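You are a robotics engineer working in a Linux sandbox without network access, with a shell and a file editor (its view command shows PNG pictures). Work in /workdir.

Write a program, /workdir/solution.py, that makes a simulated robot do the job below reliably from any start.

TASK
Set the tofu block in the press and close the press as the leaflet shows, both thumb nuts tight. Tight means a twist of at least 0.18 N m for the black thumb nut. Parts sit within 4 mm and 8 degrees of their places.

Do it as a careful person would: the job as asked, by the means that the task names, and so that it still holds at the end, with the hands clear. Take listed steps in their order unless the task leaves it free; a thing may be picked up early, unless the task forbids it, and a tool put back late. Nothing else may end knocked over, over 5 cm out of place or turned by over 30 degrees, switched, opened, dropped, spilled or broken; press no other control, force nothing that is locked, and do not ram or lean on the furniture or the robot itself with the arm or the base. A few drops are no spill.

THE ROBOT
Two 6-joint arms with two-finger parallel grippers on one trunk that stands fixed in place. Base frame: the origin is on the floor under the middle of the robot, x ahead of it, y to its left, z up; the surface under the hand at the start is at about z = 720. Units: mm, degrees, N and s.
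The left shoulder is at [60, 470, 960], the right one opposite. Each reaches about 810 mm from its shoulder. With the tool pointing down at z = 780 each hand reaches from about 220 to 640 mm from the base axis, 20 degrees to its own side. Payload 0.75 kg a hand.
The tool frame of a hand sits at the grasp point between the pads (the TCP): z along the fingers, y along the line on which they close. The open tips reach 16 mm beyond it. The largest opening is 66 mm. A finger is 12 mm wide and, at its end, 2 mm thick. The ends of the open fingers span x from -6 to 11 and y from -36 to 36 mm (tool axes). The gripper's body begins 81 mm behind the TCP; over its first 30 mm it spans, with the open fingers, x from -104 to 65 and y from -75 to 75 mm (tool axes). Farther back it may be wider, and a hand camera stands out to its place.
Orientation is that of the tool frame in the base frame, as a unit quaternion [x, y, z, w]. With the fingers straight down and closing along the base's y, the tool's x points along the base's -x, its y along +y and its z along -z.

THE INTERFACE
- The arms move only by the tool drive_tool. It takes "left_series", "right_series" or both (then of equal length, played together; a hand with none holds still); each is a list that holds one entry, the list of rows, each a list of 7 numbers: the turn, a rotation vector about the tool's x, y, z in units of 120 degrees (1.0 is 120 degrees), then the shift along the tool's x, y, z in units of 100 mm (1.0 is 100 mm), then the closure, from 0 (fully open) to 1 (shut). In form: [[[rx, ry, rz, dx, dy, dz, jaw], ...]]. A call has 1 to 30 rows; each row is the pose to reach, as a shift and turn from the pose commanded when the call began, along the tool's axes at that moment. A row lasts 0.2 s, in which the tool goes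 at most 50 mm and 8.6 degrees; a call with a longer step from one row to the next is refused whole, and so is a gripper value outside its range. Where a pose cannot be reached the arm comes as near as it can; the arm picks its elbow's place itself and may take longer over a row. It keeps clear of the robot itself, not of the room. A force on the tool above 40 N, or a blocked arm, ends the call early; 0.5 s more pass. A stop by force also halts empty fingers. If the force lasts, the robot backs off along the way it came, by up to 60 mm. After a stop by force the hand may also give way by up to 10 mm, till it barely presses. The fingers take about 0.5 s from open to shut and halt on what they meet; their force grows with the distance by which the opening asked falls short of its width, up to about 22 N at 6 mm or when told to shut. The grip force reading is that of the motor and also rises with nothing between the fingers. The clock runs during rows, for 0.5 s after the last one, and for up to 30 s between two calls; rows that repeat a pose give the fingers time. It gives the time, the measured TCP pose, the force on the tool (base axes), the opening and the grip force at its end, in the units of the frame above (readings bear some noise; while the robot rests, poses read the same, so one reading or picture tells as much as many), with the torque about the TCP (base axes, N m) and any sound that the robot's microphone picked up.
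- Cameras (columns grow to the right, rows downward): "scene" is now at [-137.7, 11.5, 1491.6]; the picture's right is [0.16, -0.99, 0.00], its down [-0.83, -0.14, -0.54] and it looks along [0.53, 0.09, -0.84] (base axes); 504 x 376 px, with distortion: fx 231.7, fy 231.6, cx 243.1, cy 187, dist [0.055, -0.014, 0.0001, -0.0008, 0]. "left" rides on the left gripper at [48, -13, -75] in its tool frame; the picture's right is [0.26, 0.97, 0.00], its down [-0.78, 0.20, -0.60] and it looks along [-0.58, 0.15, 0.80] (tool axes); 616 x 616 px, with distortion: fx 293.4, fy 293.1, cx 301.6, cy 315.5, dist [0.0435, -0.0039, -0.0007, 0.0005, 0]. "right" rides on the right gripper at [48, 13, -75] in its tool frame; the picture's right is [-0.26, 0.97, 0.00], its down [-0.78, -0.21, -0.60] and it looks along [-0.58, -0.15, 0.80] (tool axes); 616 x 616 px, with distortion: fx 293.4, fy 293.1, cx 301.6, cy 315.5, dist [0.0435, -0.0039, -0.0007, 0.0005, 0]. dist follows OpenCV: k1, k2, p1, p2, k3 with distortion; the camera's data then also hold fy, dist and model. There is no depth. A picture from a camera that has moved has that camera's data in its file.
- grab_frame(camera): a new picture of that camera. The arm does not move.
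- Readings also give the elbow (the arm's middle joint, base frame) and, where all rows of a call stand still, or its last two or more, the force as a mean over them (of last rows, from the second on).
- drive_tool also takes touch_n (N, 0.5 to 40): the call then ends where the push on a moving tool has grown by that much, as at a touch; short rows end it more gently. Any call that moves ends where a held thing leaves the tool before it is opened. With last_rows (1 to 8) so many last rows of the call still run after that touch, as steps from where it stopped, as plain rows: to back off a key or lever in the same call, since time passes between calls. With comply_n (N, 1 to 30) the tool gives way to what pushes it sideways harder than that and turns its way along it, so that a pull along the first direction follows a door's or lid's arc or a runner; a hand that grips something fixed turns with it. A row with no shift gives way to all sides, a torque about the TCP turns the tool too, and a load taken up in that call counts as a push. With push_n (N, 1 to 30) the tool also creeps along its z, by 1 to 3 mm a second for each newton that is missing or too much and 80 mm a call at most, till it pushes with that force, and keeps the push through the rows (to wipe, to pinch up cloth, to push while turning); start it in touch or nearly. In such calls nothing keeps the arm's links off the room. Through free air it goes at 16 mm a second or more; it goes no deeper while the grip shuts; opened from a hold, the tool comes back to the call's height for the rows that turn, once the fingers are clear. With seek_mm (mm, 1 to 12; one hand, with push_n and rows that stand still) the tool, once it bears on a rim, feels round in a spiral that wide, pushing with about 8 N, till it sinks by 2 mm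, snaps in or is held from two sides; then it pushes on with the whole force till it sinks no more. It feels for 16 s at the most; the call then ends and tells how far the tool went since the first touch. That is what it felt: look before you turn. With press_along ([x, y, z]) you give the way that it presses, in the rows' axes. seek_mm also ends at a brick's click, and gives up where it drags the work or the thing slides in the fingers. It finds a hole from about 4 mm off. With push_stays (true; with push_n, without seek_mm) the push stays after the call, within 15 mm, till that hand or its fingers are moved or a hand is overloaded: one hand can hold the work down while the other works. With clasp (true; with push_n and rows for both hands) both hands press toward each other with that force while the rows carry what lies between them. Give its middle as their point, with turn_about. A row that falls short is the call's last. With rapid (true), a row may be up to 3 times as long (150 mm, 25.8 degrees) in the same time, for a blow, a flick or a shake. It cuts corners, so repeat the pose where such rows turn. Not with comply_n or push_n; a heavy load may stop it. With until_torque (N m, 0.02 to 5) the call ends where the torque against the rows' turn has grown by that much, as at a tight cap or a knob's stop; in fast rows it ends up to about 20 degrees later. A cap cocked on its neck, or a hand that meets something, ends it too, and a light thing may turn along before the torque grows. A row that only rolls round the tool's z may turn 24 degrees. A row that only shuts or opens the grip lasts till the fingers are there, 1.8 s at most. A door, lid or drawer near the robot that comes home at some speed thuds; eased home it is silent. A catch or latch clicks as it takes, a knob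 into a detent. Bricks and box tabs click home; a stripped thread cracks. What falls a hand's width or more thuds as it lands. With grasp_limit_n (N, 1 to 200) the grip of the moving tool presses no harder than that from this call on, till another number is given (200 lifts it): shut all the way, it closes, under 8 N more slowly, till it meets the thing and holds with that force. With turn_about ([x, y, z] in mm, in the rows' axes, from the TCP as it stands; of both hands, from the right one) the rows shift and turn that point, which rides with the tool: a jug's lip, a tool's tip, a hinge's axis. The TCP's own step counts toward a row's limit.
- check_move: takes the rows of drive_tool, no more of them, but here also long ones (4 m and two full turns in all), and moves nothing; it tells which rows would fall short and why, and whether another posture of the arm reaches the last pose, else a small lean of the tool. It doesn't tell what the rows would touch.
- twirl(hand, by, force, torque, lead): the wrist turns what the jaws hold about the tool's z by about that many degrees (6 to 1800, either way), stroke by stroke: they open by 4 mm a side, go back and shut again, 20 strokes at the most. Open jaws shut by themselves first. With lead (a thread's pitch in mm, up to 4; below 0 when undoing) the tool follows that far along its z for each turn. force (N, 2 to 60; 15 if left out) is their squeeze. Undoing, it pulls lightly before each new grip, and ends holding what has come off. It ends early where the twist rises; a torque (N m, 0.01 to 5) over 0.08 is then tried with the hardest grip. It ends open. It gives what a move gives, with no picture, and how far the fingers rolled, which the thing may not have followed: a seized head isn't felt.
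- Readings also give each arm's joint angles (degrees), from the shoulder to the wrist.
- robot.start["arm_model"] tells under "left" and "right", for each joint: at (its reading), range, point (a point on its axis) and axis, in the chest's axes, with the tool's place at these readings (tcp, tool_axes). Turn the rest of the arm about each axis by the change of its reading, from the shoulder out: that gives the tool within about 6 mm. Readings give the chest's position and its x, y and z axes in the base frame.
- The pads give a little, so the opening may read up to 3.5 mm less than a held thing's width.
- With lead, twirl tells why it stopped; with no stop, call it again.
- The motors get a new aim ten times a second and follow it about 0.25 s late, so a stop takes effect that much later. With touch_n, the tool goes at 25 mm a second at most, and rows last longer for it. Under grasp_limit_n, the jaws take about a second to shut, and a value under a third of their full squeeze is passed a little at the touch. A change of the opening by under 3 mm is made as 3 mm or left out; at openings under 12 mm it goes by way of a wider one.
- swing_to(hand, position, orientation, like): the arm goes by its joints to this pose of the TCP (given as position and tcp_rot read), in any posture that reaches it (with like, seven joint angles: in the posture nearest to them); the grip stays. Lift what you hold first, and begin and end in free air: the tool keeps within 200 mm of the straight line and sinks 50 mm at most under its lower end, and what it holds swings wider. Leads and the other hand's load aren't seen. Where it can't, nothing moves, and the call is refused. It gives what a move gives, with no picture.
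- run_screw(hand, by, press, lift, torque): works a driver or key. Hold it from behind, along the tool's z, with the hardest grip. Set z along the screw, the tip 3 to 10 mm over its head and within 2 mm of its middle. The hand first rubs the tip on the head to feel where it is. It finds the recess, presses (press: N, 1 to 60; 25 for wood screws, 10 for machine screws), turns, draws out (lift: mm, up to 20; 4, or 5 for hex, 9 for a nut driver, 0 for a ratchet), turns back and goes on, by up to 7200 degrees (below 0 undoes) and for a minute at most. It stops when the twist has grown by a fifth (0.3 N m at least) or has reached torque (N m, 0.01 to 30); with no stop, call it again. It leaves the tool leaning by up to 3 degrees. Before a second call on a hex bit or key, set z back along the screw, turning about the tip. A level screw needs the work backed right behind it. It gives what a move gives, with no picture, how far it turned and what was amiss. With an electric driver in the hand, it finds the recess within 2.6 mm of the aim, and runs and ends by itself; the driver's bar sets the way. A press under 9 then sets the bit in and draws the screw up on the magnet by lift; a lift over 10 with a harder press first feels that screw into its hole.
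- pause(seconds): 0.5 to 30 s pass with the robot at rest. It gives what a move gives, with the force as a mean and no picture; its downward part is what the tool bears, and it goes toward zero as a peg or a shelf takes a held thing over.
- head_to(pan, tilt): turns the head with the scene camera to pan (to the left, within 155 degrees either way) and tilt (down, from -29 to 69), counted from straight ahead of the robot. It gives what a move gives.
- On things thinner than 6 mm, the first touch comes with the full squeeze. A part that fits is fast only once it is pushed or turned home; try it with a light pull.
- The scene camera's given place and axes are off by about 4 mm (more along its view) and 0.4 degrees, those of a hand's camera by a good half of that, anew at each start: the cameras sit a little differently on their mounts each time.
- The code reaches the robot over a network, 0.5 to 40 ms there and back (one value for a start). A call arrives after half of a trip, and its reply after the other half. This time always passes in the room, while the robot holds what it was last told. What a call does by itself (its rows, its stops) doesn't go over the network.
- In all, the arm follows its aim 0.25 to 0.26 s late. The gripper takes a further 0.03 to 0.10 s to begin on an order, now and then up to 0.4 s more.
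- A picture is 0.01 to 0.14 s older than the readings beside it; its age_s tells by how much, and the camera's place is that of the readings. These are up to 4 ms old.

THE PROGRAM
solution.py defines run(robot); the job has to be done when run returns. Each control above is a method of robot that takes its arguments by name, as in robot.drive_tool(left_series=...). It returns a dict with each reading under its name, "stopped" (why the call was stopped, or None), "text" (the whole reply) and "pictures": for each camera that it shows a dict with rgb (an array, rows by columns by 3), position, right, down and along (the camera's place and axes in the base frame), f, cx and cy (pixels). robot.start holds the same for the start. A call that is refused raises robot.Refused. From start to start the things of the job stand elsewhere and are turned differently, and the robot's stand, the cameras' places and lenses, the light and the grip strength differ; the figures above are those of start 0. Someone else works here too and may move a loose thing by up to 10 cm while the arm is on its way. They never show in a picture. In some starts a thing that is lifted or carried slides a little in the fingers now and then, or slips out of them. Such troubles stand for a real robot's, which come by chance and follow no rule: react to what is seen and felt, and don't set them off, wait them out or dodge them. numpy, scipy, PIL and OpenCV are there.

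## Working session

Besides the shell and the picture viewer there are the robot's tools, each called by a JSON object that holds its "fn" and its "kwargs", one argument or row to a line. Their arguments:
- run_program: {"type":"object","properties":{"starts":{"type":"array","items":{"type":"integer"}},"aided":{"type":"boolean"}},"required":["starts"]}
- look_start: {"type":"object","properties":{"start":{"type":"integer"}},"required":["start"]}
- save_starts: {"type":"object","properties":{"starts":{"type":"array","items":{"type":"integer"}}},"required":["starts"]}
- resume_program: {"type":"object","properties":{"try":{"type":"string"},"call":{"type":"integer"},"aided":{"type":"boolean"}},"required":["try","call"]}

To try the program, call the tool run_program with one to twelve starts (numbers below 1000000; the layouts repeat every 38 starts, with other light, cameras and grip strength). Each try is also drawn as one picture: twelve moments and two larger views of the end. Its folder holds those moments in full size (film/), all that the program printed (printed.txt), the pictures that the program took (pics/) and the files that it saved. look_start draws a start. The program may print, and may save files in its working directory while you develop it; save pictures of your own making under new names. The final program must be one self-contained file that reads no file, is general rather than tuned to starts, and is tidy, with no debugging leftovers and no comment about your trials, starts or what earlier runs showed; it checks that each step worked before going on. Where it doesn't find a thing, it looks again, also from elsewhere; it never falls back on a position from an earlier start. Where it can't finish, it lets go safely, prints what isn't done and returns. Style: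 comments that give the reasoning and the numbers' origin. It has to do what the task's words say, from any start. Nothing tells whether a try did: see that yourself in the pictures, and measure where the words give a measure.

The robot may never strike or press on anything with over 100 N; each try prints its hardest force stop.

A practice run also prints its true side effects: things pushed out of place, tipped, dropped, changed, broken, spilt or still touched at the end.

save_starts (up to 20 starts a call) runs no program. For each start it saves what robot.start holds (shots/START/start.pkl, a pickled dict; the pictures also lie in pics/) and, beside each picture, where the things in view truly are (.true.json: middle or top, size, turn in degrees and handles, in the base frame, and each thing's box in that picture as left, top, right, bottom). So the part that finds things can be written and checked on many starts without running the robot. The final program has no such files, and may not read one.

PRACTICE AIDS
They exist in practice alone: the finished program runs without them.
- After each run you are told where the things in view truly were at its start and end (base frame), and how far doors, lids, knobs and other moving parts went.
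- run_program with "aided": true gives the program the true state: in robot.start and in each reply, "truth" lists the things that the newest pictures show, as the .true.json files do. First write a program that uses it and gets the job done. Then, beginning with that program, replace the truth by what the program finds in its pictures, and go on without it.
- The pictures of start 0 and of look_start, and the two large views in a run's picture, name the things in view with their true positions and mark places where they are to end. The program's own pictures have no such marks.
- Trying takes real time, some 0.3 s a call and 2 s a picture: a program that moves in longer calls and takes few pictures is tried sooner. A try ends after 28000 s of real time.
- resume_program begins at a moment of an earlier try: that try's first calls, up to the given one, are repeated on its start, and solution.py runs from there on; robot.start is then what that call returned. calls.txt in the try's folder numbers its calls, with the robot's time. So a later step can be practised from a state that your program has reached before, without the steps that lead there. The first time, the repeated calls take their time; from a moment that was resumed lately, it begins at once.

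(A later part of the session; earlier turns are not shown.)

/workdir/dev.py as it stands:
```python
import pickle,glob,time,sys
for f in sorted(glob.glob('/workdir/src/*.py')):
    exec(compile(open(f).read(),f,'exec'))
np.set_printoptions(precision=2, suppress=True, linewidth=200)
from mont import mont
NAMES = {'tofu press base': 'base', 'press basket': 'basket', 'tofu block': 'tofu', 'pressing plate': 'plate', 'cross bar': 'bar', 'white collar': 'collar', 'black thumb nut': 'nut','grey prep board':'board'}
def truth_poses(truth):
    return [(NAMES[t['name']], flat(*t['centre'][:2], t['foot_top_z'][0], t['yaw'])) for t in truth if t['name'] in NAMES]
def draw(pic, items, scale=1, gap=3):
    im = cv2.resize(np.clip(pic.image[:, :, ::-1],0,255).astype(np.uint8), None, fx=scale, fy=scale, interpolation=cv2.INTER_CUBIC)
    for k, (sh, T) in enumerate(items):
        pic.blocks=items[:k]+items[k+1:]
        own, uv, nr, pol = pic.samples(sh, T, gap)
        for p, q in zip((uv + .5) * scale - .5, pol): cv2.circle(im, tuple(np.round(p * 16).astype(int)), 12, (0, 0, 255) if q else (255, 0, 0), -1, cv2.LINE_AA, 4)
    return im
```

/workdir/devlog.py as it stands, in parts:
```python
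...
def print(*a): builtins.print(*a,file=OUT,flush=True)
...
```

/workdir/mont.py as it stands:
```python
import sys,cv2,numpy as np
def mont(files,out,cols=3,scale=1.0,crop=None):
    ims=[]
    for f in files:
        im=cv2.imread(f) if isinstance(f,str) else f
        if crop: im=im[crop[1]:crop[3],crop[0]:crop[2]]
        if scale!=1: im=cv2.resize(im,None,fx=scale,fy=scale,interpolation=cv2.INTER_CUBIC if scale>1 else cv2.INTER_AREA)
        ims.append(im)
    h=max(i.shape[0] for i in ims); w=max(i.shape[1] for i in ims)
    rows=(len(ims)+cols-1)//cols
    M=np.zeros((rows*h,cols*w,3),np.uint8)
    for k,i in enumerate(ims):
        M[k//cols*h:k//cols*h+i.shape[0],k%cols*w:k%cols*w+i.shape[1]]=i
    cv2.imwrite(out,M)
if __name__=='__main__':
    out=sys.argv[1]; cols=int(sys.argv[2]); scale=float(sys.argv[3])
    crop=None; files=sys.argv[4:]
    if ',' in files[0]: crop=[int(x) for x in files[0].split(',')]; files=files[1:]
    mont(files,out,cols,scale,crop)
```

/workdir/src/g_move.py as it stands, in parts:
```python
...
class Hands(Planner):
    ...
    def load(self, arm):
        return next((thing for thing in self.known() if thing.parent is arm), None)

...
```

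View /workdir/runs/028_start7/film.png

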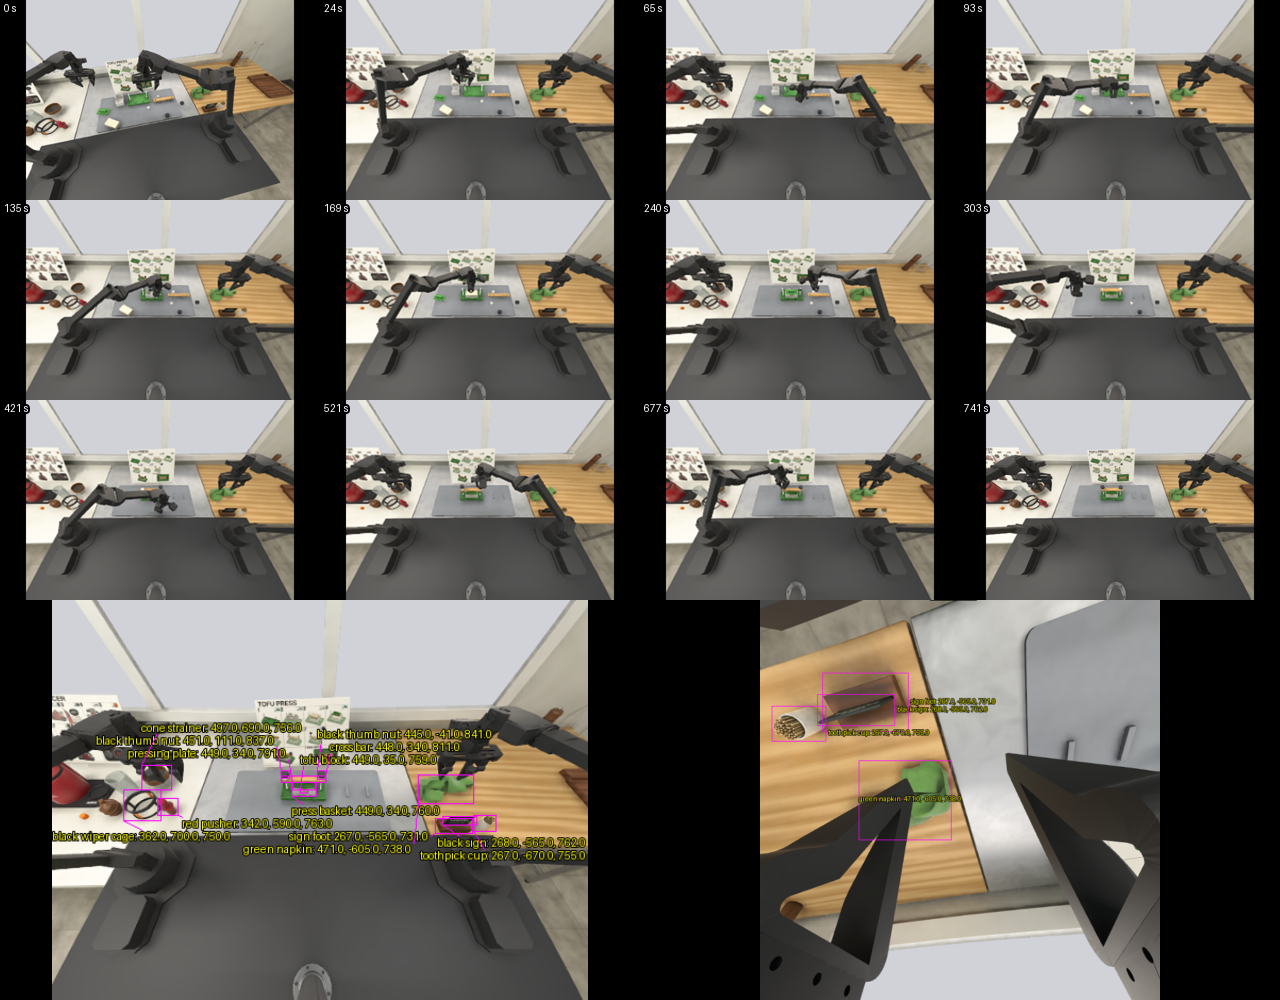

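```bash
cd /workdir; for r in 021 022 023 025; do echo "#### $r"; cat runs/${r}_start15/out.txt runs/${r}_start15/printed.txt 2>/dev/null | grep -v "  pic" | cut -c1-230 | tail -75 | sed 's/  */ /g'; done | cut -c1-200 | tail -190
```

```text
 File "solution.py", line 1355, in run
 a.roll(-150-a.q[5]); st('back'); a.roll(300); st('fwd'); w.slide(t,[1,0.2,1,0.5,2,5]); w.jostle(); w.look(a); print(w.above(t,w.where(w.base)@rel))
 ~~~~~~^^^^^^^^^^^^^
 File "solution.py", line 230, in roll
 self.drive([[0, 0, float(a) / 120, 0, 0, 0, self.jaw] for a in turns], **options)
 ~~~~~~~~~~^^^^^^^^^^^^^^^^^^^^^^^^^^^^^^^^^^^^^^^^^^^^^^^^^^^^^^^^^^^^^^^^^^^^^^^
 File "solution.py", line 183, in drive
 raise Setback('the %s arm was stopped: %s' % (self.side, self.reply['stopped']))
<run_path>.Setback: the left arm was stopped: stopped in row 7 (left hand): the held thing left the tool; the commanded pose is now the measured one
#### 022
 settle [ 0.28 -0.32 0.05] z -1.3
 sink [-0.17 0.49 -0.34] [-0.1, 0.7, 0.9]
 gripped 30.4 28.2
 settle [-1.09 0.38 0.19] z 0.5
 settle [-0.34 0.26 -0.06] z -2.3
 settle [-0.37 0.25 -0.09] z -2.4
 sink [0.11 0.19 2.58] [0.3, 2.2, 7.0]
7.597639079935036
on q [-34.6 29.2 87.9 -3. 63.3 -3.3] lag 0.14 [0.03, 0.19, -0.07] [0.3, 2.2, 7.0] 30.4
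 [219] drive_tool STOPPED: stopped in row 7 (left hand): the held thing left the tool; the commanded pose is now the measured one
calls 219 pics 7 sim 286 real 68
Traceback (most recent call last):
 File "solution.py", line 1416, in run
 try: _run(spy)
 ~~~~^^^^^
 File "solution.py", line 1355, in run
 a.roll(-150-a.q[5]); st('back'); a.roll(300); st('fwd'); w.slide(t,[1,0.2,1,0.5,2,5]); w.jostle(); w.look(a); print(w.above(t,w.where(w.base)@rel))
 ~~~~~~^^^^^^^^^^^^^
 File "solution.py", line 230, in roll
 self.drive([[0, 0, float(a) / 120, 0, 0, 0, self.jaw] for a in turns], **options)
 ~~~~~~~~~~^^^^^^^^^^^^^^^^^^^^^^^^^^^^^^^^^^^^^^^^^^^^^^^^^^^^^^^^^^^^^^^^^^^^^^^
 File "solution.py", line 183, in drive
 raise Setback('the %s arm was stopped: %s' % (self.side, self.reply['stopped']))
<run_path>.Setback: the left arm was stopped: stopped in row 7 (left hand): the held thing left the tool; the commanded pose is now the measured one
#### 023
fwd q [-46. 52.2 46.1 -3.6 82.8 159.4] lag 0.54 [0.19, -0.18, 0.08] [-3.0, 3.5, 9.6] 30.1
7.000135531781388
open q [-46. 52.4 46.2 -3.6 82.5 159.8] lag 0.14 [0.0, 0.05, 0.01] [-0.2, 0.4, 1.0] 52.2
 nut True [-75.9 -0.1 104.2 0.3 -0.1 64.1] [442.8 127.1 91.3] [([440.0, 202.0, 839.0], 99.0, -67.0), ([443.0, 50.0, 845.0], 105.0, -84.0)]
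 settle [0.62 1.87 0.19] z -0.5
 settle [-0.78 0.21 -0.07] z 0.0
 settle [-0.66 0.07 -0.12] z 0.5
grip q [ -46.1 51.3 47.4 -3.4 81.7 -140.3] lag -0.27 [0.17, 0.42, 0.02] [4.8, -3.7, 1.3] 30.4
turned q [-46.1 51.2 46.8 -3.4 82.2 148.5] lag 0.94 [-0.2, -0.01, 0.07] [1.3, -1.4, -5.3] 30.4
 nut True [-76. -0.1 103.3 0.4 -0.2 75.1] [443.6 124.1 91.4] [([440.0, 199.0, 839.0], 99.0, -67.0), ([444.0, 47.0, 844.0], 104.0, -13.0)]
 settle [1.05 1.23 0.26] z -0.1
 settle [ 1.82 -2.96 -0.04] z -2.3
 settle [-0.09 1.22 -0.11] z -4.6
 settle [ 1.21 -1.06 0.22] z -1.9
grip q [ -46.2 53.3 44.3 -3.6 83.8 -151.3] lag -0.05 [0.07, 0.18, -0.05] [2.7, -1.2, 4.9] 30.1
turned q [-46.4 53.2 44.6 -3.5 84.1 137.9] lag 0.73 [0.29, 0.04, 0.0] [-2.8, 1.8, 0.3] 30.1
 nut True [-76. -0.2 102.1 0.4 -0.2 85.8] [442. 124.5 90.4] [([440.0, 199.0, 839.0], 99.0, -68.0), ([441.0, 47.0, 843.0], 103.0, 57.0)]
 settle [1.4 0.17 0.31] z -0.6
 settle [-1.95 1.58 0.03] z -0.5
 settle [ 0.33 -0.86 -0.35] z 0.1
 settle [-0.49 -0.46 -0.32] z 1.3
grip q [ -46.5 51.8 46.4 -3.4 82.2 -161.8] lag -0.07 [-0.16, -0.14, 0.02] [-1.1, 1.9, 0.4] 30.4
turned q [-46.6 51.5 47. -3.6 81.7 127.6] lag 0.51 [-0.2, 0.05, 0.04] [0.8, -2.8, 0.2] 30.4
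 nut True [-75.9 -0.3 101.2 0.4 -0.2 97.3] [440.7 122.1 89.3] [([440.0, 197.0, 839.0], 99.0, -69.0), ([439.0, 45.0, 842.0], 102.0, 127.0)]
 settle [1.11 1.2 0.28] z -2.5
 settle [-0.19 -0.01 -0.14] z -4.7
grip q [ -46.8 52.6 46.5 -3.4 81.8 -112.1] lag -0.16 [0.05, -0.1, -0.04] [-2.6, 2.7, 0.2] 30.1
turned q [-46.9 52.8 46.3 -3.2 81.9 174.5] lag 3.23 [-0.16, -0.06, 0.03] [-4.0, 4.2, -0.3] 30.1
 nut True [-75.7 -0.4 100.4 0.3 -0.3 110.7] [440.3 122. 89.3] [([440.0, 197.0, 839.0], 99.0, -69.0), ([438.0, 45.0, 841.0], 101.0, -160.0)]
 settle [1.68 1.17 0.39] z -1.8
 settle [-0.12 0.83 1.62] z -1.3
 settle [ 0.9 -0.35 1.67] z -0.5
 settle [0.06 0.62 1.55] z -0.7
grip q [ -47. 52. 46.8 -2.9 81.8 -125.5] lag 2.31 [0.17, -0.02, -0.01] [5.1, -5.1, -0.2] 30.4
turned q [-47. 51.9 46.9 -3. 82.1 163.4] lag 3.35 [-0.11, -0.03, 0.05] [0.9, -1.6, 0.2] 30.4
 nut True [-75.8 -0.3 99.5 0.3 -0.4 121.4] [440.1 121.3 89. ] [([440.0, 196.0, 839.0], 99.0, -69.0), ([438.0, 44.0, 840.0], 100.0, -89.0)]
 settle [0.74 0.62 2.28] z -0.3
 settle [-0.76 -0.76 0.44] z -2.0
 settle [0.41 1.2 0.34] z -2.5
 settle [-0.03 0.36 0.07] z -3.2
grip q [ -47.2 52.9 46.4 -2.8 81.7 -136.4] lag 2.33 [0.11, 0.07, 0.04] [2.2, -1.2, 7.4] 30.1
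turned q [-47.1 53. 46.5 -2.7 81.6 152.9] lag 3.01 [-0.16, -0.12, 0.03] [-1.0, 2.2, 0.6] 30.1
 nut True [-75.8 -0.3 98.4 0.3 -0.5 131.6] [439.9 121.1 89.1] [([439.0, 196.0, 839.0], 99.0, -69.0), ([438.0, 44.0, 839.0], 99.0, -19.0)]
 settle [-1.23 1.18 0.2 ] z -4.8
 settle [ 0.84 -0.79 0.16] z -1.3
 settle [ 0.65 0.84 -0.32] z -1.0
 settle [0.57 0.62 2.47] z -0.6
grip q [ -47.1 52.1 46.7 -2.9 81.8 -146.7] lag 2.35 [-0.2, -0.06, 0.01] [-2.7, 2.3, 0.5] 30.4
turned q [-47. 52.1 46.7 -2.9 81.8 26.6] lag 3.34 [-0.24, -0.08, 0.07] [-0.5, 2.2, -0.2] 30.4
 nut True [-75.9 -0.4 97.8 0.3 -0.5 137.6] [441.2 120. 89.8] [([440.0, 194.0, 839.0], 99.0, -68.0), ([440.0, 42.0, 839.0], 98.0, 168.0)]
 settle [ 1.18 -1.24 1.85] z 0.7
 settle [ 0.98 -1.42 0.17] z 0.2
 settle [0.34 0.67 0.05] z -0.5
== checkpoint both call 379 t 506.2
press q [ -47.1 53.5 44.6 -2.6 83.1 -153.2] lag 2.25 [0.15, 0.14, 0.03] [-1.7, 2.9, 15.2] 30.4
0 q [ -47.1 53.6 44.6 -2.5 83.1 -139.1] lag 3.13 [0.01, -0.1, 0.03] [-3.5, 3.8, 9.0] 30.4
1 q [ -47.1 53.5 44.7 -2.5 83. -124.1] lag 3.19 [-0.02, -0.1, 0.05] [-3.4, 4.8, 7.8] 30.4
2 q [ -47.1 53.5 44.7 -2.5 82.9 -108.7] lag 2.78 [-0.07, -0.17, 0.02] [-3.1, 4.1, 10.1] 30.4
3 q [-47.1 53.6 44.7 -2.5 82.9 -94. ] lag 3.07 [-0.19, -0.08, 0.0] [-2.2, 4.3, 7.7] 30.4
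4 q [-47.1 53.6 44.6 -2.5 82.8 -78.8] lag 2.81 [0.08, 0.01, 0.01] [0.5, 0.7, 13.6] 30.4
5 q [-47.1 53.6 44.6 -2.5 82.8 -63.8] lag 2.89 [-0.3, -0.21, 0.05] [-2.2, 2.5, 4.3] 30.4
6 q [-47.1 53.7 44.5 -2.5 82.8 -49. ] lag 3.03 [-0.25, -0.15, 0.03] [-3.3, 2.8, 4.6] 30.4
7 q [-47.1 53.7 44.4 -2.5 82.9 -34. ] lag 3.07 [0.09, 0.12, 0.02] [-0.1, -0.6, 7.4] 30.4
8 q [-47.2 53.8 44.3 -2.5 83. -19. ] lag 3.02 [-0.07, 0.05, 0.03] [-0.2, 0.1, 7.4] 30.4
9 q [-47.2 53.8 44.3 -2.5 82.9 -4. ] lag 3.06 [-0.04, -0.17, 0.05] [-0.7, 0.9, 8.5] 30.4
10 q [-47.2 53.8 44.3 -2.5 82.9 11.1] lag 2.97 [0.03, 0.0, 0.04] [2.4, -1.2, 12.9] 30.4
11 q [-47.2 53.8 44.3 -2.5 82.9 25.9] lag 3.1 [-0.07, -0.33, 0.08] [-3.6, 3.9, 3.6] 30.4
12 q [-47.2 53.9 44.2 -2.5 83. 40.6] lag 3.49 [-0.08, -0.14, 0.15] [-1.3, 0.5, 7.0] 30.4
13 q [-47.2 53.8 44.4 -2.5 82.8 55.1] lag 3.97 [0.19, 0.04, 0.3] [0.7, -1.2, 14.1] 30.4
14 q [-47.2 53.8 44.5 -2.6 82.8 69.5] lag 4.56 [-0.04, -0.04, 0.49] [-3.1, 3.0, 6.5] 30.1
 nut True [-76. -0.5 97.7 0.2 -0.8 154.9] [440.6 120.3 90.1] [([440.0, 194.0, 839.0], 99.0, -68.0), ([440.0, 42.0, 838.0], 97.0, -55.0)]
 settle [ 0.03 -1.72 -0.09] z -0.2
 settle [0.43 0.56 2.11] z 0.4
 settle [0.41 0.53 0.18] z 0.6
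calls 403 pics 32 sim 529 real 607
#### 025
 71.6 tw 0.05 lag 0.44 | after pause 0.03 lag 0.21 [-2.4, 2.4, 5.8] 30.1
 83.4 tw 0.02 lag 0.61 | after pause 0.03 lag 0.39 [-1.5, 3.4, 6.4] 30.1
 95.5 tw 0.01 lag 0.47 | after pause 0.00 lag 0.30 [-5.0, 6.3, 6.7] 30.1
 107.6 tw 0.02 lag 0.50 | after pause 0.05 lag 0.18 [-1.5, 1.9, 8.6] 30.1
 119.5 tw 0.06 lag 0.52 | after pause 0.03 lag 0.29 [2.1, -0.6, 12.7] 30.1
 131.5 tw 0.01 lag 0.48 | after pause 0.00 lag 0.32 [-1.1, 0.7, 8.4] 30.1
 143.6 tw 0.05 lag 0.42 | after pause 0.06 lag 0.21 [-3.1, 4.6, 4.4] 30.1
 155.5 tw 0.04 lag 0.39 | after pause 0.04 lag 0.29 [-3.7, 3.1, 5.3] 30.1
 167.6 tw 0.02 lag 0.57 | after pause 0.05 lag 0.17 [-0.7, 0.4, 7.4] 30.1
 179.7 tw 0.11 lag 0.55 | after pause 0.06 lag 0.08 [-2.7, 2.3, 6.4] 30.1
 191.3 tw 0.17 lag 0.80 | after pause 0.07 lag 0.43 [1.1, -0.5, 12.5] 30.1
 203.0 tw 0.20 lag 1.23 | after pause 0.17 lag 0.79 [-0.2, 0.7, 9.2] 30.1
 214.7 tw 0.35 lag 1.49 | after pause 0.24 lag 1.07 [-4.5, 4.4, 5.2] 30.1
 nut [-75.8 -0.2 96.9 0.4 0.3 -76.7] [441.6 119.3 90. ]
== probe 1.0
 nut [ 76. 0.1 98.4 0.2 0.3 -38.6] [441.5 119.2 90. ]
 settle [ 2.2 -1.58 -1.37] z 4.0
 settle [-0.83 0.55 0.2 ] z 2.4
 settle [-1.67 1.31 -1.62] z 1.2
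 settle [-0.38 0.15 -0.19] z 1.1
 9.6 tw 0.13 lag 0.77 | after pause 0.09 lag 0.41 [-4.7, 4.3, 8.0] 30.4
 19.7 tw 0.11 lag 0.73 | after pause 0.07 lag 0.26 [-4.4, 3.7, 9.0] 30.4
 29.8 tw 0.11 lag 0.64 | after pause 0.09 lag 0.17 [-4.6, 3.3, 13.6] 30.4
 39.6 tw 0.14 lag 0.74 | after pause 0.09 lag 0.35 [-4.9, 3.5, 9.5] 30.4
 49.4 tw 0.18 lag 0.94 | after pause 0.08 lag 0.59 [-3.0, 2.4, 9.3] 30.4
 59.4 tw 0.17 lag 0.96 | after pause 0.12 lag 0.56 [-1.9, 2.3, 9.3] 30.4
 69.4 tw 0.26 lag 1.47 | after pause 0.12 lag 0.58 [-3.6, 1.9, 7.9] 30.4
 79.5 tw 0.24 lag 1.18 | after pause 0.17 lag 0.54 [-4.1, 3.9, 6.3] 30.4
 89.4 tw 0.27 lag 1.30 | after pause 0.14 lag 0.55 [-4.0, 1.7, 7.0] 30.4
 99.1 tw 0.26 lag 1.46 | after pause 0.19 lag 0.84 [-2.7, 0.7, 6.4] 30.4
 108.8 tw 0.34 lag 1.84 | after pause 0.21 lag 1.19 [-2.3, 0.6, 5.9] 30.4
 118.7 tw 0.36 lag 1.85 | after pause 0.25 lag 1.26 [-4.1, 2.3, 5.5] 30.4
 128.8 tw 0.37 lag 1.79 | after pause 0.27 lag 1.18 [-2.9, 3.1, 5.3] 30.4
 138.5 tw 0.40 lag 2.09 | after pause 0.37 lag 1.49 [-3.7, 0.7, 5.5] 30.4
 148.5 tw 0.50 lag 2.16 | after pause 0.34 lag 1.50 [-3.9, 1.8, 6.0] 30.4
 158.2 tw 0.47 lag 2.35 | after pause 0.39 lag 1.75 [-0.7, 0.1, 9.8] 30.4
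 167.8 tw 0.52 lag 2.76 | after pause 0.45 lag 2.17 [-3.5, 1.3, 7.0] 30.4
 177.8 tw 0.56 lag 2.79 | after pause 0.44 lag 2.19 [-3.0, 0.8, 5.9] 30.4
 187.9 tw 0.60 lag 2.66 | after pause 0.47 lag 2.07 [-3.2, 0.9, 7.7] 30.4
 197.6 tw 0.63 lag 2.93 | after pause 0.52 lag 2.35 [-3.3, 0.7, 7.7] 30.4
 nut [ 76.1 0.1 97.7 0.3 -0.3 125.9] [441.8 118.8 89.6]
== probe -1.0
 nut [-76. -0.1 97.1 0.4 0.2 -76.6] [441.9 118.8 89.6]
 settle [ 2.44 -1.35 -0.57] z 1.6
 settle [-1.74 1.97 -0.28] z -1.4
 settle [-1.28 0.87 0.2 ] z -1.5
 settle [-0.3 -0.17 -0.96] z -1.9
 5.6 tw 0.49 lag 2.74 | after pause 0.46 lag 2.22 [-4.8, 3.4, 5.1] 31.0
 13.8 tw 0.46 lag 2.25 | after pause 0.44 lag 1.98 [-2.1, 0.0, 10.8] 32.0
 23.1 tw 0.20 lag 1.82 | after pause 0.18 lag 0.70 [-5.9, 2.9, 5.6] 31.7
 31.7 tw 0.03 lag 0.47 | after pause 0.03 lag 0.11 [-7.1, -0.5, 3.6] 13.4
 [508] drive_tool STOPPED: stopped in row 1 (left hand): the held thing left the tool; the commanded pose is now the measured one
calls 508 pics 5 sim 636 real 341 cpu 3 {'drive_tool': 189, 'swing_to': 1, 'grab_frame': 7, 'pause': 141}
Traceback (most recent call last):
 File "solution.py", line 1692, in run
 try: _run(spy)
 ~~~~^^^^^
 File "solution.py", line 1643, in run
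 probe(B,0.33,12,270); probe(A,0.6,10,270); probe(B,0.6,8,150); probe(A,0.8,8,150)
 ~~~~~^^^^^^^^^^^^^
 File "solution.py", line 1637, in probe
 t=w.turn_nut(a,nut,step); f=a.reply['left_force']; lag=a.aim[5]-a.q[5]; a.take(robot.pause(seconds=0.5))
 File "solution.py", line 1515, in turn_nut
 arm.roll(degrees, **({'until_torque': 0.25} if degrees > 30 else {}))
 ~~~~~~~~^^^^^^^^^^^^^^^^^^^^^^^^^^^^^^^^^^^^^^^^^^^^^^^^^^^^^^^^^^^^^
 File "solution.py", line 230, in roll
 self.drive([[0, 0, float(a) / 120, 0, 0, 0, self.jaw] for a in turns], **options)
 ~~~~~~~~~~^^^^^^^^^^^^^^^^^^^^^^^^^^^^^^^^^^^^^^^^^^^^^^^^^^^^^^^^^^^^^^^^^^^^^^^
 File "solution.py", line 183, in drive
 raise Setback('the %s arm was stopped: %s' % (self.side, self.reply['stopped']))
<run_path>.Setback: the left arm was stopped: stopped in row 1 (left hand): the held thing left the tool; the commanded pose is now the measured one
```

```bash
cd /workdir; for r in 024_start0 026_start26 026_start3; do echo "### $r"; awk '/== screw/{p=1} p' runs/$r/out.txt | grep -v "pic\|-- call\|sink\|off\|settle" | awk '/twist/{printf "%s:%s/%s ", $2,$3,$4; next}{print "\n" $0}' | grep -v '^$' | sed 's/  */ /g' | cut -c1-330; done
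```

```text
### 024_start0
== screw 1 98.3 left
 nut [ 76.1 0.1 104. 0.1 -0.1 -109.9] [448.3 30.7 88.3]
 nut [ 76.1 0.2 102.8 0. -0. -49.3] [448.3 31.3 88.3]
 nut [ 76. 0.2 101.7 0. -0. 10.8] [447.8 31.4 88.6]
 nut [ 76. 0.2 100.8 -0. -0. 70.8] [447.7 31.3 88.6]
 nut [ 76. 0.3 99.7 -0. 0. 131.3] [448. 31. 88.4]
 nut [ 76.1 0.2 98.9 -0. -0. -169. ] [447.8 30.5 88.3]
 nut [76.1 0.2 98.1 0.1 0.1 13.7] [448.3 30.7 88.2]
== screw -1 99.8 right
 nut [-75.9 -0. 104.3 0. -0.4 160.2] [448.4 31.4 88.3]
 nut [ -76. -0.1 103.3 0.5 0.3 -138.7] [448.4 31.5 88.3]
 nut [-76. -0.1 102. 0.4 0. -79.1] [448.5 31.4 88.3]
 nut [-76. -0.1 101. 0.3 -0.2 -19.1] [448.5 31.3 88.2]
 nut [-76. -0.2 100. 0.1 -0.4 41.1] [448.3 31.1 88.2]
== screw -1 None right
 nut [-76. -0.1 100.1 0.2 -0.3 41.2] [448.3 31.1 88.1]
0.04:0.65/[0.2, 0.04:0.77/[-3.8, 0.07:0.63/[0.3, 0.05:0.62/[3.2, 0.02:0.75/[2.5, 0.04:0.86/[1.1, 0.03:0.93/[3.4, 0.04:0.87/[3.3, 0.04:0.53/[3.8, 0.04:0.72/[-1.3, 0.02:0.72/[-1.5, 0.03:0.62/[-1.8, 0.01:0.8/[0.7, 0.03:0.82/[1.5, 0.03:0.83/[0.6, 0.04:0.23/[-0.7, 
 nut [-76.1 -0.1 99.1 0.1 -0.4 112.8] [448.1 29.7 88.3]
0.04:0.58/[0.0, 0.05:0.37/[0.4, 0.02:0.58/[-1.2, 0.03:0.9/[-2.5, 0.01:0.65/[-7.7, 0.01:0.78/[-2.7, 0.02:0.55/[-4.4, 0.01:0.68/[-2.2, 0.06:0.48/[-2.7, 0.03:0.68/[0.1, 0.05:0.6/[-5.2, 0.05:0.59/[-0.2, 0.03:0.78/[-2.7, 0.04:0.39/[-1.3, 0.03:0.62/[-0.8, 0.09:0.62/[1.2, 0.04:0.29/[0.6, 
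 nut [-76. -0. 97.7 -0.1 -0.5 167.7] [448.4 29.6 88.3]
0.06:0.85/[-3.2, 0.04:0.71/[-1.6, 0.05:1.01/[-1.2, 0.03:0.71/[-8.9, 0.06:1.02/[-7.0, 0.06:0.49/[-6.2, 0.03:0.81/[-7.1, 0.01:0.82/[-8.7, 0.07:0.93/[-6.8, 0.02:0.47/[-4.8, 0.02:0.59/[-5.6, 0.02:0.64/[-2.4, 0.02:0.72/[-4.1, 0.03:0.91/[-3.3, 0.07:0.71/[-4.9, 0.02:0.41/[-1.1, 0.01:0.62/[-1.5, 
 nut [ -76. -0.2 96.6 0.2 0.4 -137.5] [448.8 30. 88.4]
0.08:0.74/[-4.0, 0.3:1.32/[-3.4, 0.16:0.96/[-5.3, 0.37:1.82/[-3.0, 
 nut [-76. -0. 96.4 -0.1 -0.6 169.2] [448.8 30. 88.4]
== screw 1 None left
 nut [75.8 0.1 98.6 0.2 0. 14.3] [448.4 30.6 88.5]
0.12:1.0/[-8.9, 0.07:1.18/[-7.1, 0.13:1.31/[-6.6, 0.16:0.71/[-6.5, 0.23:1.21/[-8.0, 0.21:0.89/[-5.1, 0.25:1.41/[-8.0, 0.25:1.28/[-5.6, 0.23:1.13/[-8.1, 
 nut [ 75.9 0.1 97.9 0.1 0.2 -103.5] [448.7 30.3 88.3]
0.13:1.1/[-6.6, 0.32:1.81/[-10.9, 
 nut [ 76. 0. 97.7 0. 0.2 -136.2] [448.9 30. 88.3]
== screw 1 None left
 nut [ 76. 0.1 97.7 0. 0.1 -136.1] [448.8 29.6 88.3]
0.14:1.06/[-5.7, 0.06:1.13/[-1.7, 0.16:1.15/[-4.5, 0.03:0.61/[-2.6, 0.24:1.6/[-4.6, 0.11:1.09/[-0.8, 0.49:2.37/[-4.6, 
 nut [ 76. 0.1 97.4 0.1 -0. 116.2] [449.1 29.9 88.2]
The press is closed and both nuts are tight.
### 026_start26
== screw 1 98.5 inf left
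 nut [ 75.8 0.2 104.2 -0.1 0.1 -166.2] [410.6 89.1 88.3]
 nut [ 75.9 0.4 103.1 -0. 0.1 -107.6] [410.6 88.6 88.2]
 nut [ 75.9 0.3 102.1 0. 0.1 -46.2] [412.6 88.8 87. ]
 nut [ 76. 0.4 100.9 0. 0.1 13.6] [412.7 88.3 86.9]
 nut [ 75.9 0.4 100. 0.1 -0. 73.8] [412.7 88.9 87. ]
 nut [ 75.9 0.5 98.8 0.1 -0.1 134.3] [412.7 88.5 87. ]
 nut [76. 0.4 98.4 0.2 0. 39.8] [413.4 89.7 86.6]
== screw -1 98.5 inf left
 nut [-76.1 0.2 104.2 -0. -0.2 -60. ] [413.6 89.2 86.8]
 nut [-76. 0.3 103. -0.1 -0.1 -0. ] [409.6 86.5 89.4]
 nut [-79.9 0.5 102.1 -0.1 -0.1 53.5] [400.2 84. 95.4]
 nut [-79.9 0.3 100.9 -0.1 0. 112.6] [399.2 82.9 96. ]
 nut [-76.1 0.3 100. -0.2 -0.1 172.3] [399.3 78.8 96.4]
 nut [ -76. 0.3 98.9 0.1 -0. -127.9] [399.5 77.5 96.7]
 nut [-76. 0.2 98.5 0. -0.1 123.3] [399. 77. 96.9]
== screw -1 0 0.13 left
 nut [-76.1 0.3 98.6 0.1 -0.1 123.3] [399. 76.7 96.9]
4:0.03/0.48 30:0.05/0.72 30:0.08/0.9 9:0.03/0.32 30:0.03/0.47 30:0.07/0.71 30:0.02/0.7 30:0.03/0.58 30:0.04/0.48 30:0.01/0.79 30:0.03/0.78 
 nut [ -76.1 0.4 97.5 -0. 0.2 -163.3] [393.9 72.1 101. ]
4:0.01/0.53 30:0.02/0.75 30:0.05/0.8 30:0.03/0.62 30:0.04/0.6 30:0.03/0.7 30:0.04/0.72 30:0.12/1.0 5:0.06/0.55 30:0.36/1.73 4:0.28/1.52 
 nut [-76.2 0.3 96.4 0.1 -0. -54.4] [394.2 71.3 100.9]
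== screw 1 0 0.27 left
 nut [76.1 0.2 98.6 0.1 -0.2 40.1] [395. 71.8 100.8]
4:0.05/0.81 30:0.17/1.39 14:0.03/1.04 30:0.21/1.43 10:0.15/0.93 16:0.2/1.22 11:0.15/1.53 16:0.21/1.54 10:0.22/0.99 9:0.24/1.46 7:0.26/1.51 5:0.27/1.54 
 nut [ 76.1 0.3 98.1 0.3 0. -119.5] [395.5 71.2 100.5]
The press is closed and both nuts are tight.
### 026_start3
== screw -1 98.5 inf right
 nut [-75.8 0.1 104. -0.3 0.2 156.5] [448.7 29.1 90.2]
 nut [ -76. 0.3 103.3 0.3 -0.3 -142.9] [449.3 28.8 90.9]
 nut [-76. 0.2 101.9 0.2 -0.2 -82.2] [449.4 29.1 90.6]
 nut [-75.9 0.2 100.9 0.1 -0.3 -22. ] [449.2 29.2 90.4]
 nut [-75.7 0.3 99.6 -0.1 -0.2 37.2] [449.1 29.7 90.2]
 nut [-75.9 0.3 98.8 -0.2 -0.2 97.8] [449.2 29.1 90.4]
 nut [-75.8 0.3 98.2 -0. -0.1 10.3] [453.2 27.6 86.8]
== screw 1 98.5 inf left
 nut [ 76. 0.1 104.2 -0.3 -0.2 -172.3] [450.7 27.4 89.1]
 nut [ 76. 0.1 103.2 -0.1 -0.1 -109.8] [453.6 27.2 90.5]
 nut [ 76. 0.2 101.8 -0.1 -0.1 -50.1] [453.2 27.3 89.6]
 nut [ 76. 0.2 100.8 -0.1 0. 8.9] [454.4 28.7 90.1]
 nut [75.9 0.1 99.7 -0. -0. 68.9] [455.8 28.6 91.3]
 nut [ 75.9 0.2 98.6 -0.1 0.1 128.5] [456.5 28.9 91.3]
== screw 1 0 0.13 left
 nut [ 76. 0. 98.8 -0.1 0.1 128.6] [454.1 27.9 89.8]
4:0.06/0.5 30:0.05/0.39 30:0.06/0.62 30:0.07/0.68 30:0.01/0.59 30:0.09/0.72 8:0.02/0.1 30:0.04/0.57 30:0.01/0.66 30:0.05/0.77 30:0.03/0.69 
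 nut [ 75.9 0. 97.3 -0. -0.1 -152.2] [456.5 28.2 91.5]
4:0.05/0.48 30:0.04/0.97 30:0.06/0.61 30:0.02/0.77 30:-0.01/0.19 30:-0.01/0.46 30:0.02/0.63 30:0.02/0.44 30:0.05/0.65 
 nut [ 75.9 -0. 96.5 -0. 0. -34.1] [455. 28.4 90. ]
4:0.02/0.2 30:0.05/0.48 30:-0.01/0.61 30:0.01/0.56 30:0.02/0.6 30:0.05/0.58 30:0.04/0.7 30:0.07/0.68 30:0.03/0.59 
 nut [75.9 -0.1 95.8 0.1 0.1 82.7] [456.7 28.9 91.1]
4:0.4/1.78 
 nut [76. 0.1 95.9 0.3 0.3 82.1] [453.4 28.9 88.1]
== screw -1 0 0.27 right
 nut [-75.6 0.2 98.4 -0.1 -0.1 8.5] [454.8 29.4 89.6]
4:0.03/0.25 30:0.04/0.62 30:0.04/0.54 30:0.0/0.75 30:0.03/0.62 30:0.03/0.83 30:0.02/0.85 30:0.05/0.93 30:0.06/0.73 
== SETBACK the nut is not where it was
== search nut
== SETBACK the nut is nowhere to be seen
== search nut
== SETBACK the nut is nowhere to be seen
== search nut
== SETBACK the nut is nowhere to be seen
== search nut
== SETBACK the nut is nowhere to be seen
== search nut
== SETBACK the nut is nowhere to be seen
== search nut
== SETBACK the nut is nowhere to be seen
== search nut
== SETBACK the nut is nowhere to be seen
== search nut
== SETBACK the nut is nowhere to be seen
== search nut
== SETBACK the nut is nowhere to be seen
== search nut
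== SETBACK the nut is nowhere to be seen
== search nut
== SETBACK the nut is nowhere to be seen
== search nut
== SETBACK the nut is nowhere to be seen
== search nut
== screw -1 0 0.27 right
 nut [-75.9 0.3 97.3 -0.2 0.2 126.2] [427.5 17. 72.8]
4:0.6/2.49 
 nut [-76. 0.3 97.5 0.1 0.2 125.7] [428.9 16.8 71.4]
The press is closed and both nuts are tight.
```

```bash
cd /workdir; cat > t24.py <<'E'
"""true turn of each nut since it was set on its post"""
from dev import *
for run in sys.argv[1:]:
    d=glob.glob('runs/'+run+'*')[0]
    log=pickle.load(open(d+'/log.pkl','rb')); print('###',run)
    last={}; yb=None
    for i,l in enumerate(log):
        tr=l['truth'] or []
        for u in tr:
            if u['name']=='press basket': yb=u['yaw']; cb=u['centre']
        for u in tr:
            if u['name']=='black thumb nut' and u['centre'][2]>834 and u['centre'][2]<848 and abs(np.hypot(u['centre'][0]-cb[0],u['centre'][1]-cb[1])-76)<4:
                k=u['centre'][1]>cb[1]; y=u['yaw']-yb
                if k not in last: last[k]=[y,0,[(i,0,u['foot_top_z'])]]; continue
                dy=(last[k][0]-y+20)%360-20
                if abs(dy)>4:
                    last[k][0]=y; last[k][1]+=dy; last[k][2].append((i,round(last[k][1]),u['foot_top_z']))
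    for k in last: print(k,' '.join('%d:%d(%g)'%(i,a,z[0]-729) for i,a,z in last[k][2]))
E
python3 t24.py 028_start0 028_start3 028_start13 028_start15 028_start26 028_start7 024_start0 026_start26 026_start3; grep -h -A14 "== install nut" runs/028_start13/out.txt | cut -c1-220 | head -60
```

```text
### 028_start0
False 89:0(105) 90:155(105) 105:456(104) 106:757(103) 107:1057(102) 108:1357(101) 109:1657(100) 110:1745(99) 112:2007(98) 113:2299(97) 114:2503(96)
True 96:0(105) 97:157(105) 99:457(104) 100:756(103) 101:1057(102) 102:1357(101) 103:1657(100) 116:1664(99) 120:1675(99)
### 028_start3
False 77:0(105) 78:156(105) 95:457(104) 96:757(103) 97:1057(102) 98:1357(101) 99:1658(99) 118:1652(99)
True 92:0(105) 93:157(105) 101:459(104) 102:760(103) 103:1059(102) 104:1359(101) 105:1659(99) 107:1959(98) 108:2249(97) 109:2491(97)
### 028_start13
True 81:0(105) 82:168(105) 104:468(104) 105:769(103) 106:1069(102) 107:1369(101) 108:1644(100) 110:1895(99) 111:2187(98) 112:2430(97)
False 95:0(105) 96:166(105) 98:467(104) 99:766(103) 100:1066(102) 101:1366(101) 102:1666(99) 115:1725(99)
### 028_start15
False 76:0(105) 77:158(105) 93:457(104) 94:758(103) 95:1057(102) 96:1357(101) 97:1659(99) 98:1801(99) 100:2068(98) 101:2311(97)
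True 83:0(105) 84:160(105) 86:460(104) 87:760(103) 88:1059(102) 89:1360(101) 90:1658(99) 91:1783(99) 103:1931(99) 104:1954(98)
### 028_start26
True 95:0(105) 96:152(105) 113:452(104) 114:752(103) 115:1052(102) 116:1352(101) 117:1652(100) 118:1768(99) 131:1810(99)
False 110:0(105) 111:164(105) 120:464(104) 121:764(103) 122:1064(102) 123:1364(101) 124:1664(99) 125:1853(99) 127:2122(98) 128:2366(97)
### 028_start7
False 74:0(105) 75:159(105) 91:457(104) 92:757(103) 93:1056(102) 94:1356(101) 95:1520(100)
True 88:0(105) 89:157(105) 97:458(104) 98:758(103) 99:1057(102) 100:1358(101) 101:1657(100) 103:1949(98) 104:2249(97) 105:2540(96)
### 024_start0
False 146:0(105) 147:155(105) 164:454(104) 165:755(103) 166:1055(102) 167:1355(101) 169:1642(100) 170:1948(98) 171:2253(97) 172:2306(97) 175:2301(97) 177:2629(97)
True 154:0(105) 155:155(105) 157:455(104) 158:755(103) 159:1054(102) 160:1354(101) 161:1655(100) 162:1831(99) 174:1949(98) 175:1982(98) 177:2089(98)
### 026_start26
True 99:0(105) 100:166(105) 118:467(104) 119:765(103) 120:1066(102) 121:1365(101) 122:1665(99) 123:1759(99) 135:1919(99)
False 115:0(105) 116:164(105) 125:464(104) 126:771(103) 127:1072(102) 128:1372(100) 129:1673(99) 130:1781(99) 132:2068(98) 133:2319(97)
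### 026_start3
False 96:0(105) 97:158(105) 115:457(104) 116:757(103) 117:1057(102) 118:1357(101) 119:1656(100) 120:1743(99) 133:1987(98)
True 112:0(105) 113:158(105) 122:455(104) 123:756(103) 124:1056(102) 125:1356(101) 126:1656(100) 128:1937(99) 129:2179(98) 130:2422(97)
== install nut left 0 [  0.   0.  22.   0. 180.   0.]
  pic76 [225] l z837 base0.99 boar0.45! bask0.96 nut0.81
  pic77 [228] l z778 base0.99 boar0.55! nut0.84
   sink [0.22 0.94] 0.6
   gripped 30.6 21.9
  pic78 [232] l z782 base0.99 boar0.43! nut0.79 | held [   0.3    0.    22.4    0.2 -179.8    0.1] rel [-145.3  127.9   30.     7.6    0.3] true [-145.  127.   31.  -52.]
  pic79 [234] l z890 base0.98 boar1.00 bar0.95 plat0.67 bask0.90 nut0.65 coll1.00 | held [  0.3   0.   22.4  -0.3 179.9  -0.1] rel [ 74.7   2.6 138.2  60.    0.3] true [ 75.   2. 138.   0.]
  pic80 [236] l z869 base0.98 boar1.00 bar0.96 plat0.61! bask0.90 nut0.76 coll0.94 | held [   0.2    0.    22.4    0.3 -180.     0.2] rel [ 75.8   1.2 117.   60.2   0. ] true [ 76.   0. 117.   0.]
   sink [0.7  2.95] 14.9
  pic81 [238] l z856 base0.97 boar0.98 bar1.00 plat0.40! bask0.89 nut0.78 coll0.99 | held [  0.3   0.   22.4  -0.2 179.9  -0.3] rel [ 75.9   0.7 104.9  59.8   0. ] true [ 76.   0. 105.   0.]
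  pic82 [243] l z856 base0.98 boar1.00 bar0.77 plat0.94 bask0.91 nut0.88 coll0.93
   nut [ 75.8   0.7 104.   -0.2   0.2  71.5] [440.9 115.3  89.7]
-- call 244 t 361.9
== aside nut right 2 [324. -17. 729.]
  pic83 [247] r z838 base0.94 boar0.81 bar0.99 plat0.78 bask0.95 nut0.13! nut0.57! coll0.98
--
== install nut left 2 [  0.   0.  22.   0. 180.   0.]
  pic90 [267] l z841 base0.99 boar0.98 bar0.71 plat0.46! bask0.95 nut0.81
  pic91 [269] l z779 boar0.89 nut0.87
   sink [0.93 0.8 ] 0.5
   gripped 30.5 22.0
  pic92 [273] l z780 boar0.97 bask0.95 nut0.76 | held [   0.6    0.1   22.5    0.2 -180.     0.6] rel [-130.7  115.1   27.8   55.8    0.5] true [-130.  115.   29.   56.]
  pic93 [275] l z889 base0.99 boar0.99 bar0.96 plat0.70 bask0.93 nut0.73 coll0.96 | held [   0.6    0.1   22.5    0.2 -179.9    0.6] rel [-75.9   0.9 137.5  45.2   0. ] true [-76.   0. 138.  45.]
  pic94 [277] l z867 base0.99 boar0.97 bar0.96 plat0.65 bask0.95 nut0.73 coll0.96 | held [   0.6    0.1   22.5    0.2 -179.9    0.6] rel [-77.1  -0.5 115.2  45.    0.2] true [-77.  -1. 115.  45.]
   sink [0.48 2.63] 11.2
  pic95 [279] l z856 base0.99 boar0.97 bar0.85 plat0.98 bask0.92 nut0.79 coll1.00 | held [   0.7    0.1   22.4    0.1 -179.5    0.6] rel [-75.6   0.6 104.7  44.9   0.1] true [-76.   0. 105.  45.]
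  pic96 [284] l z856 base0.98 boar0.96 bar0.98 plat0.62 bask0.96 nut0.88 coll0.99
   nut [-75.7   0.6 104.1  -0.    0.2  59.1] [440.7 113.8  89.4]
-- call 285 t 424.5
== screw -1 98.5 inf left
  pic97 [288] l z902 base0.98 boar0.99 bar0.96 plat0.76 bask0.89 nut0.80
```

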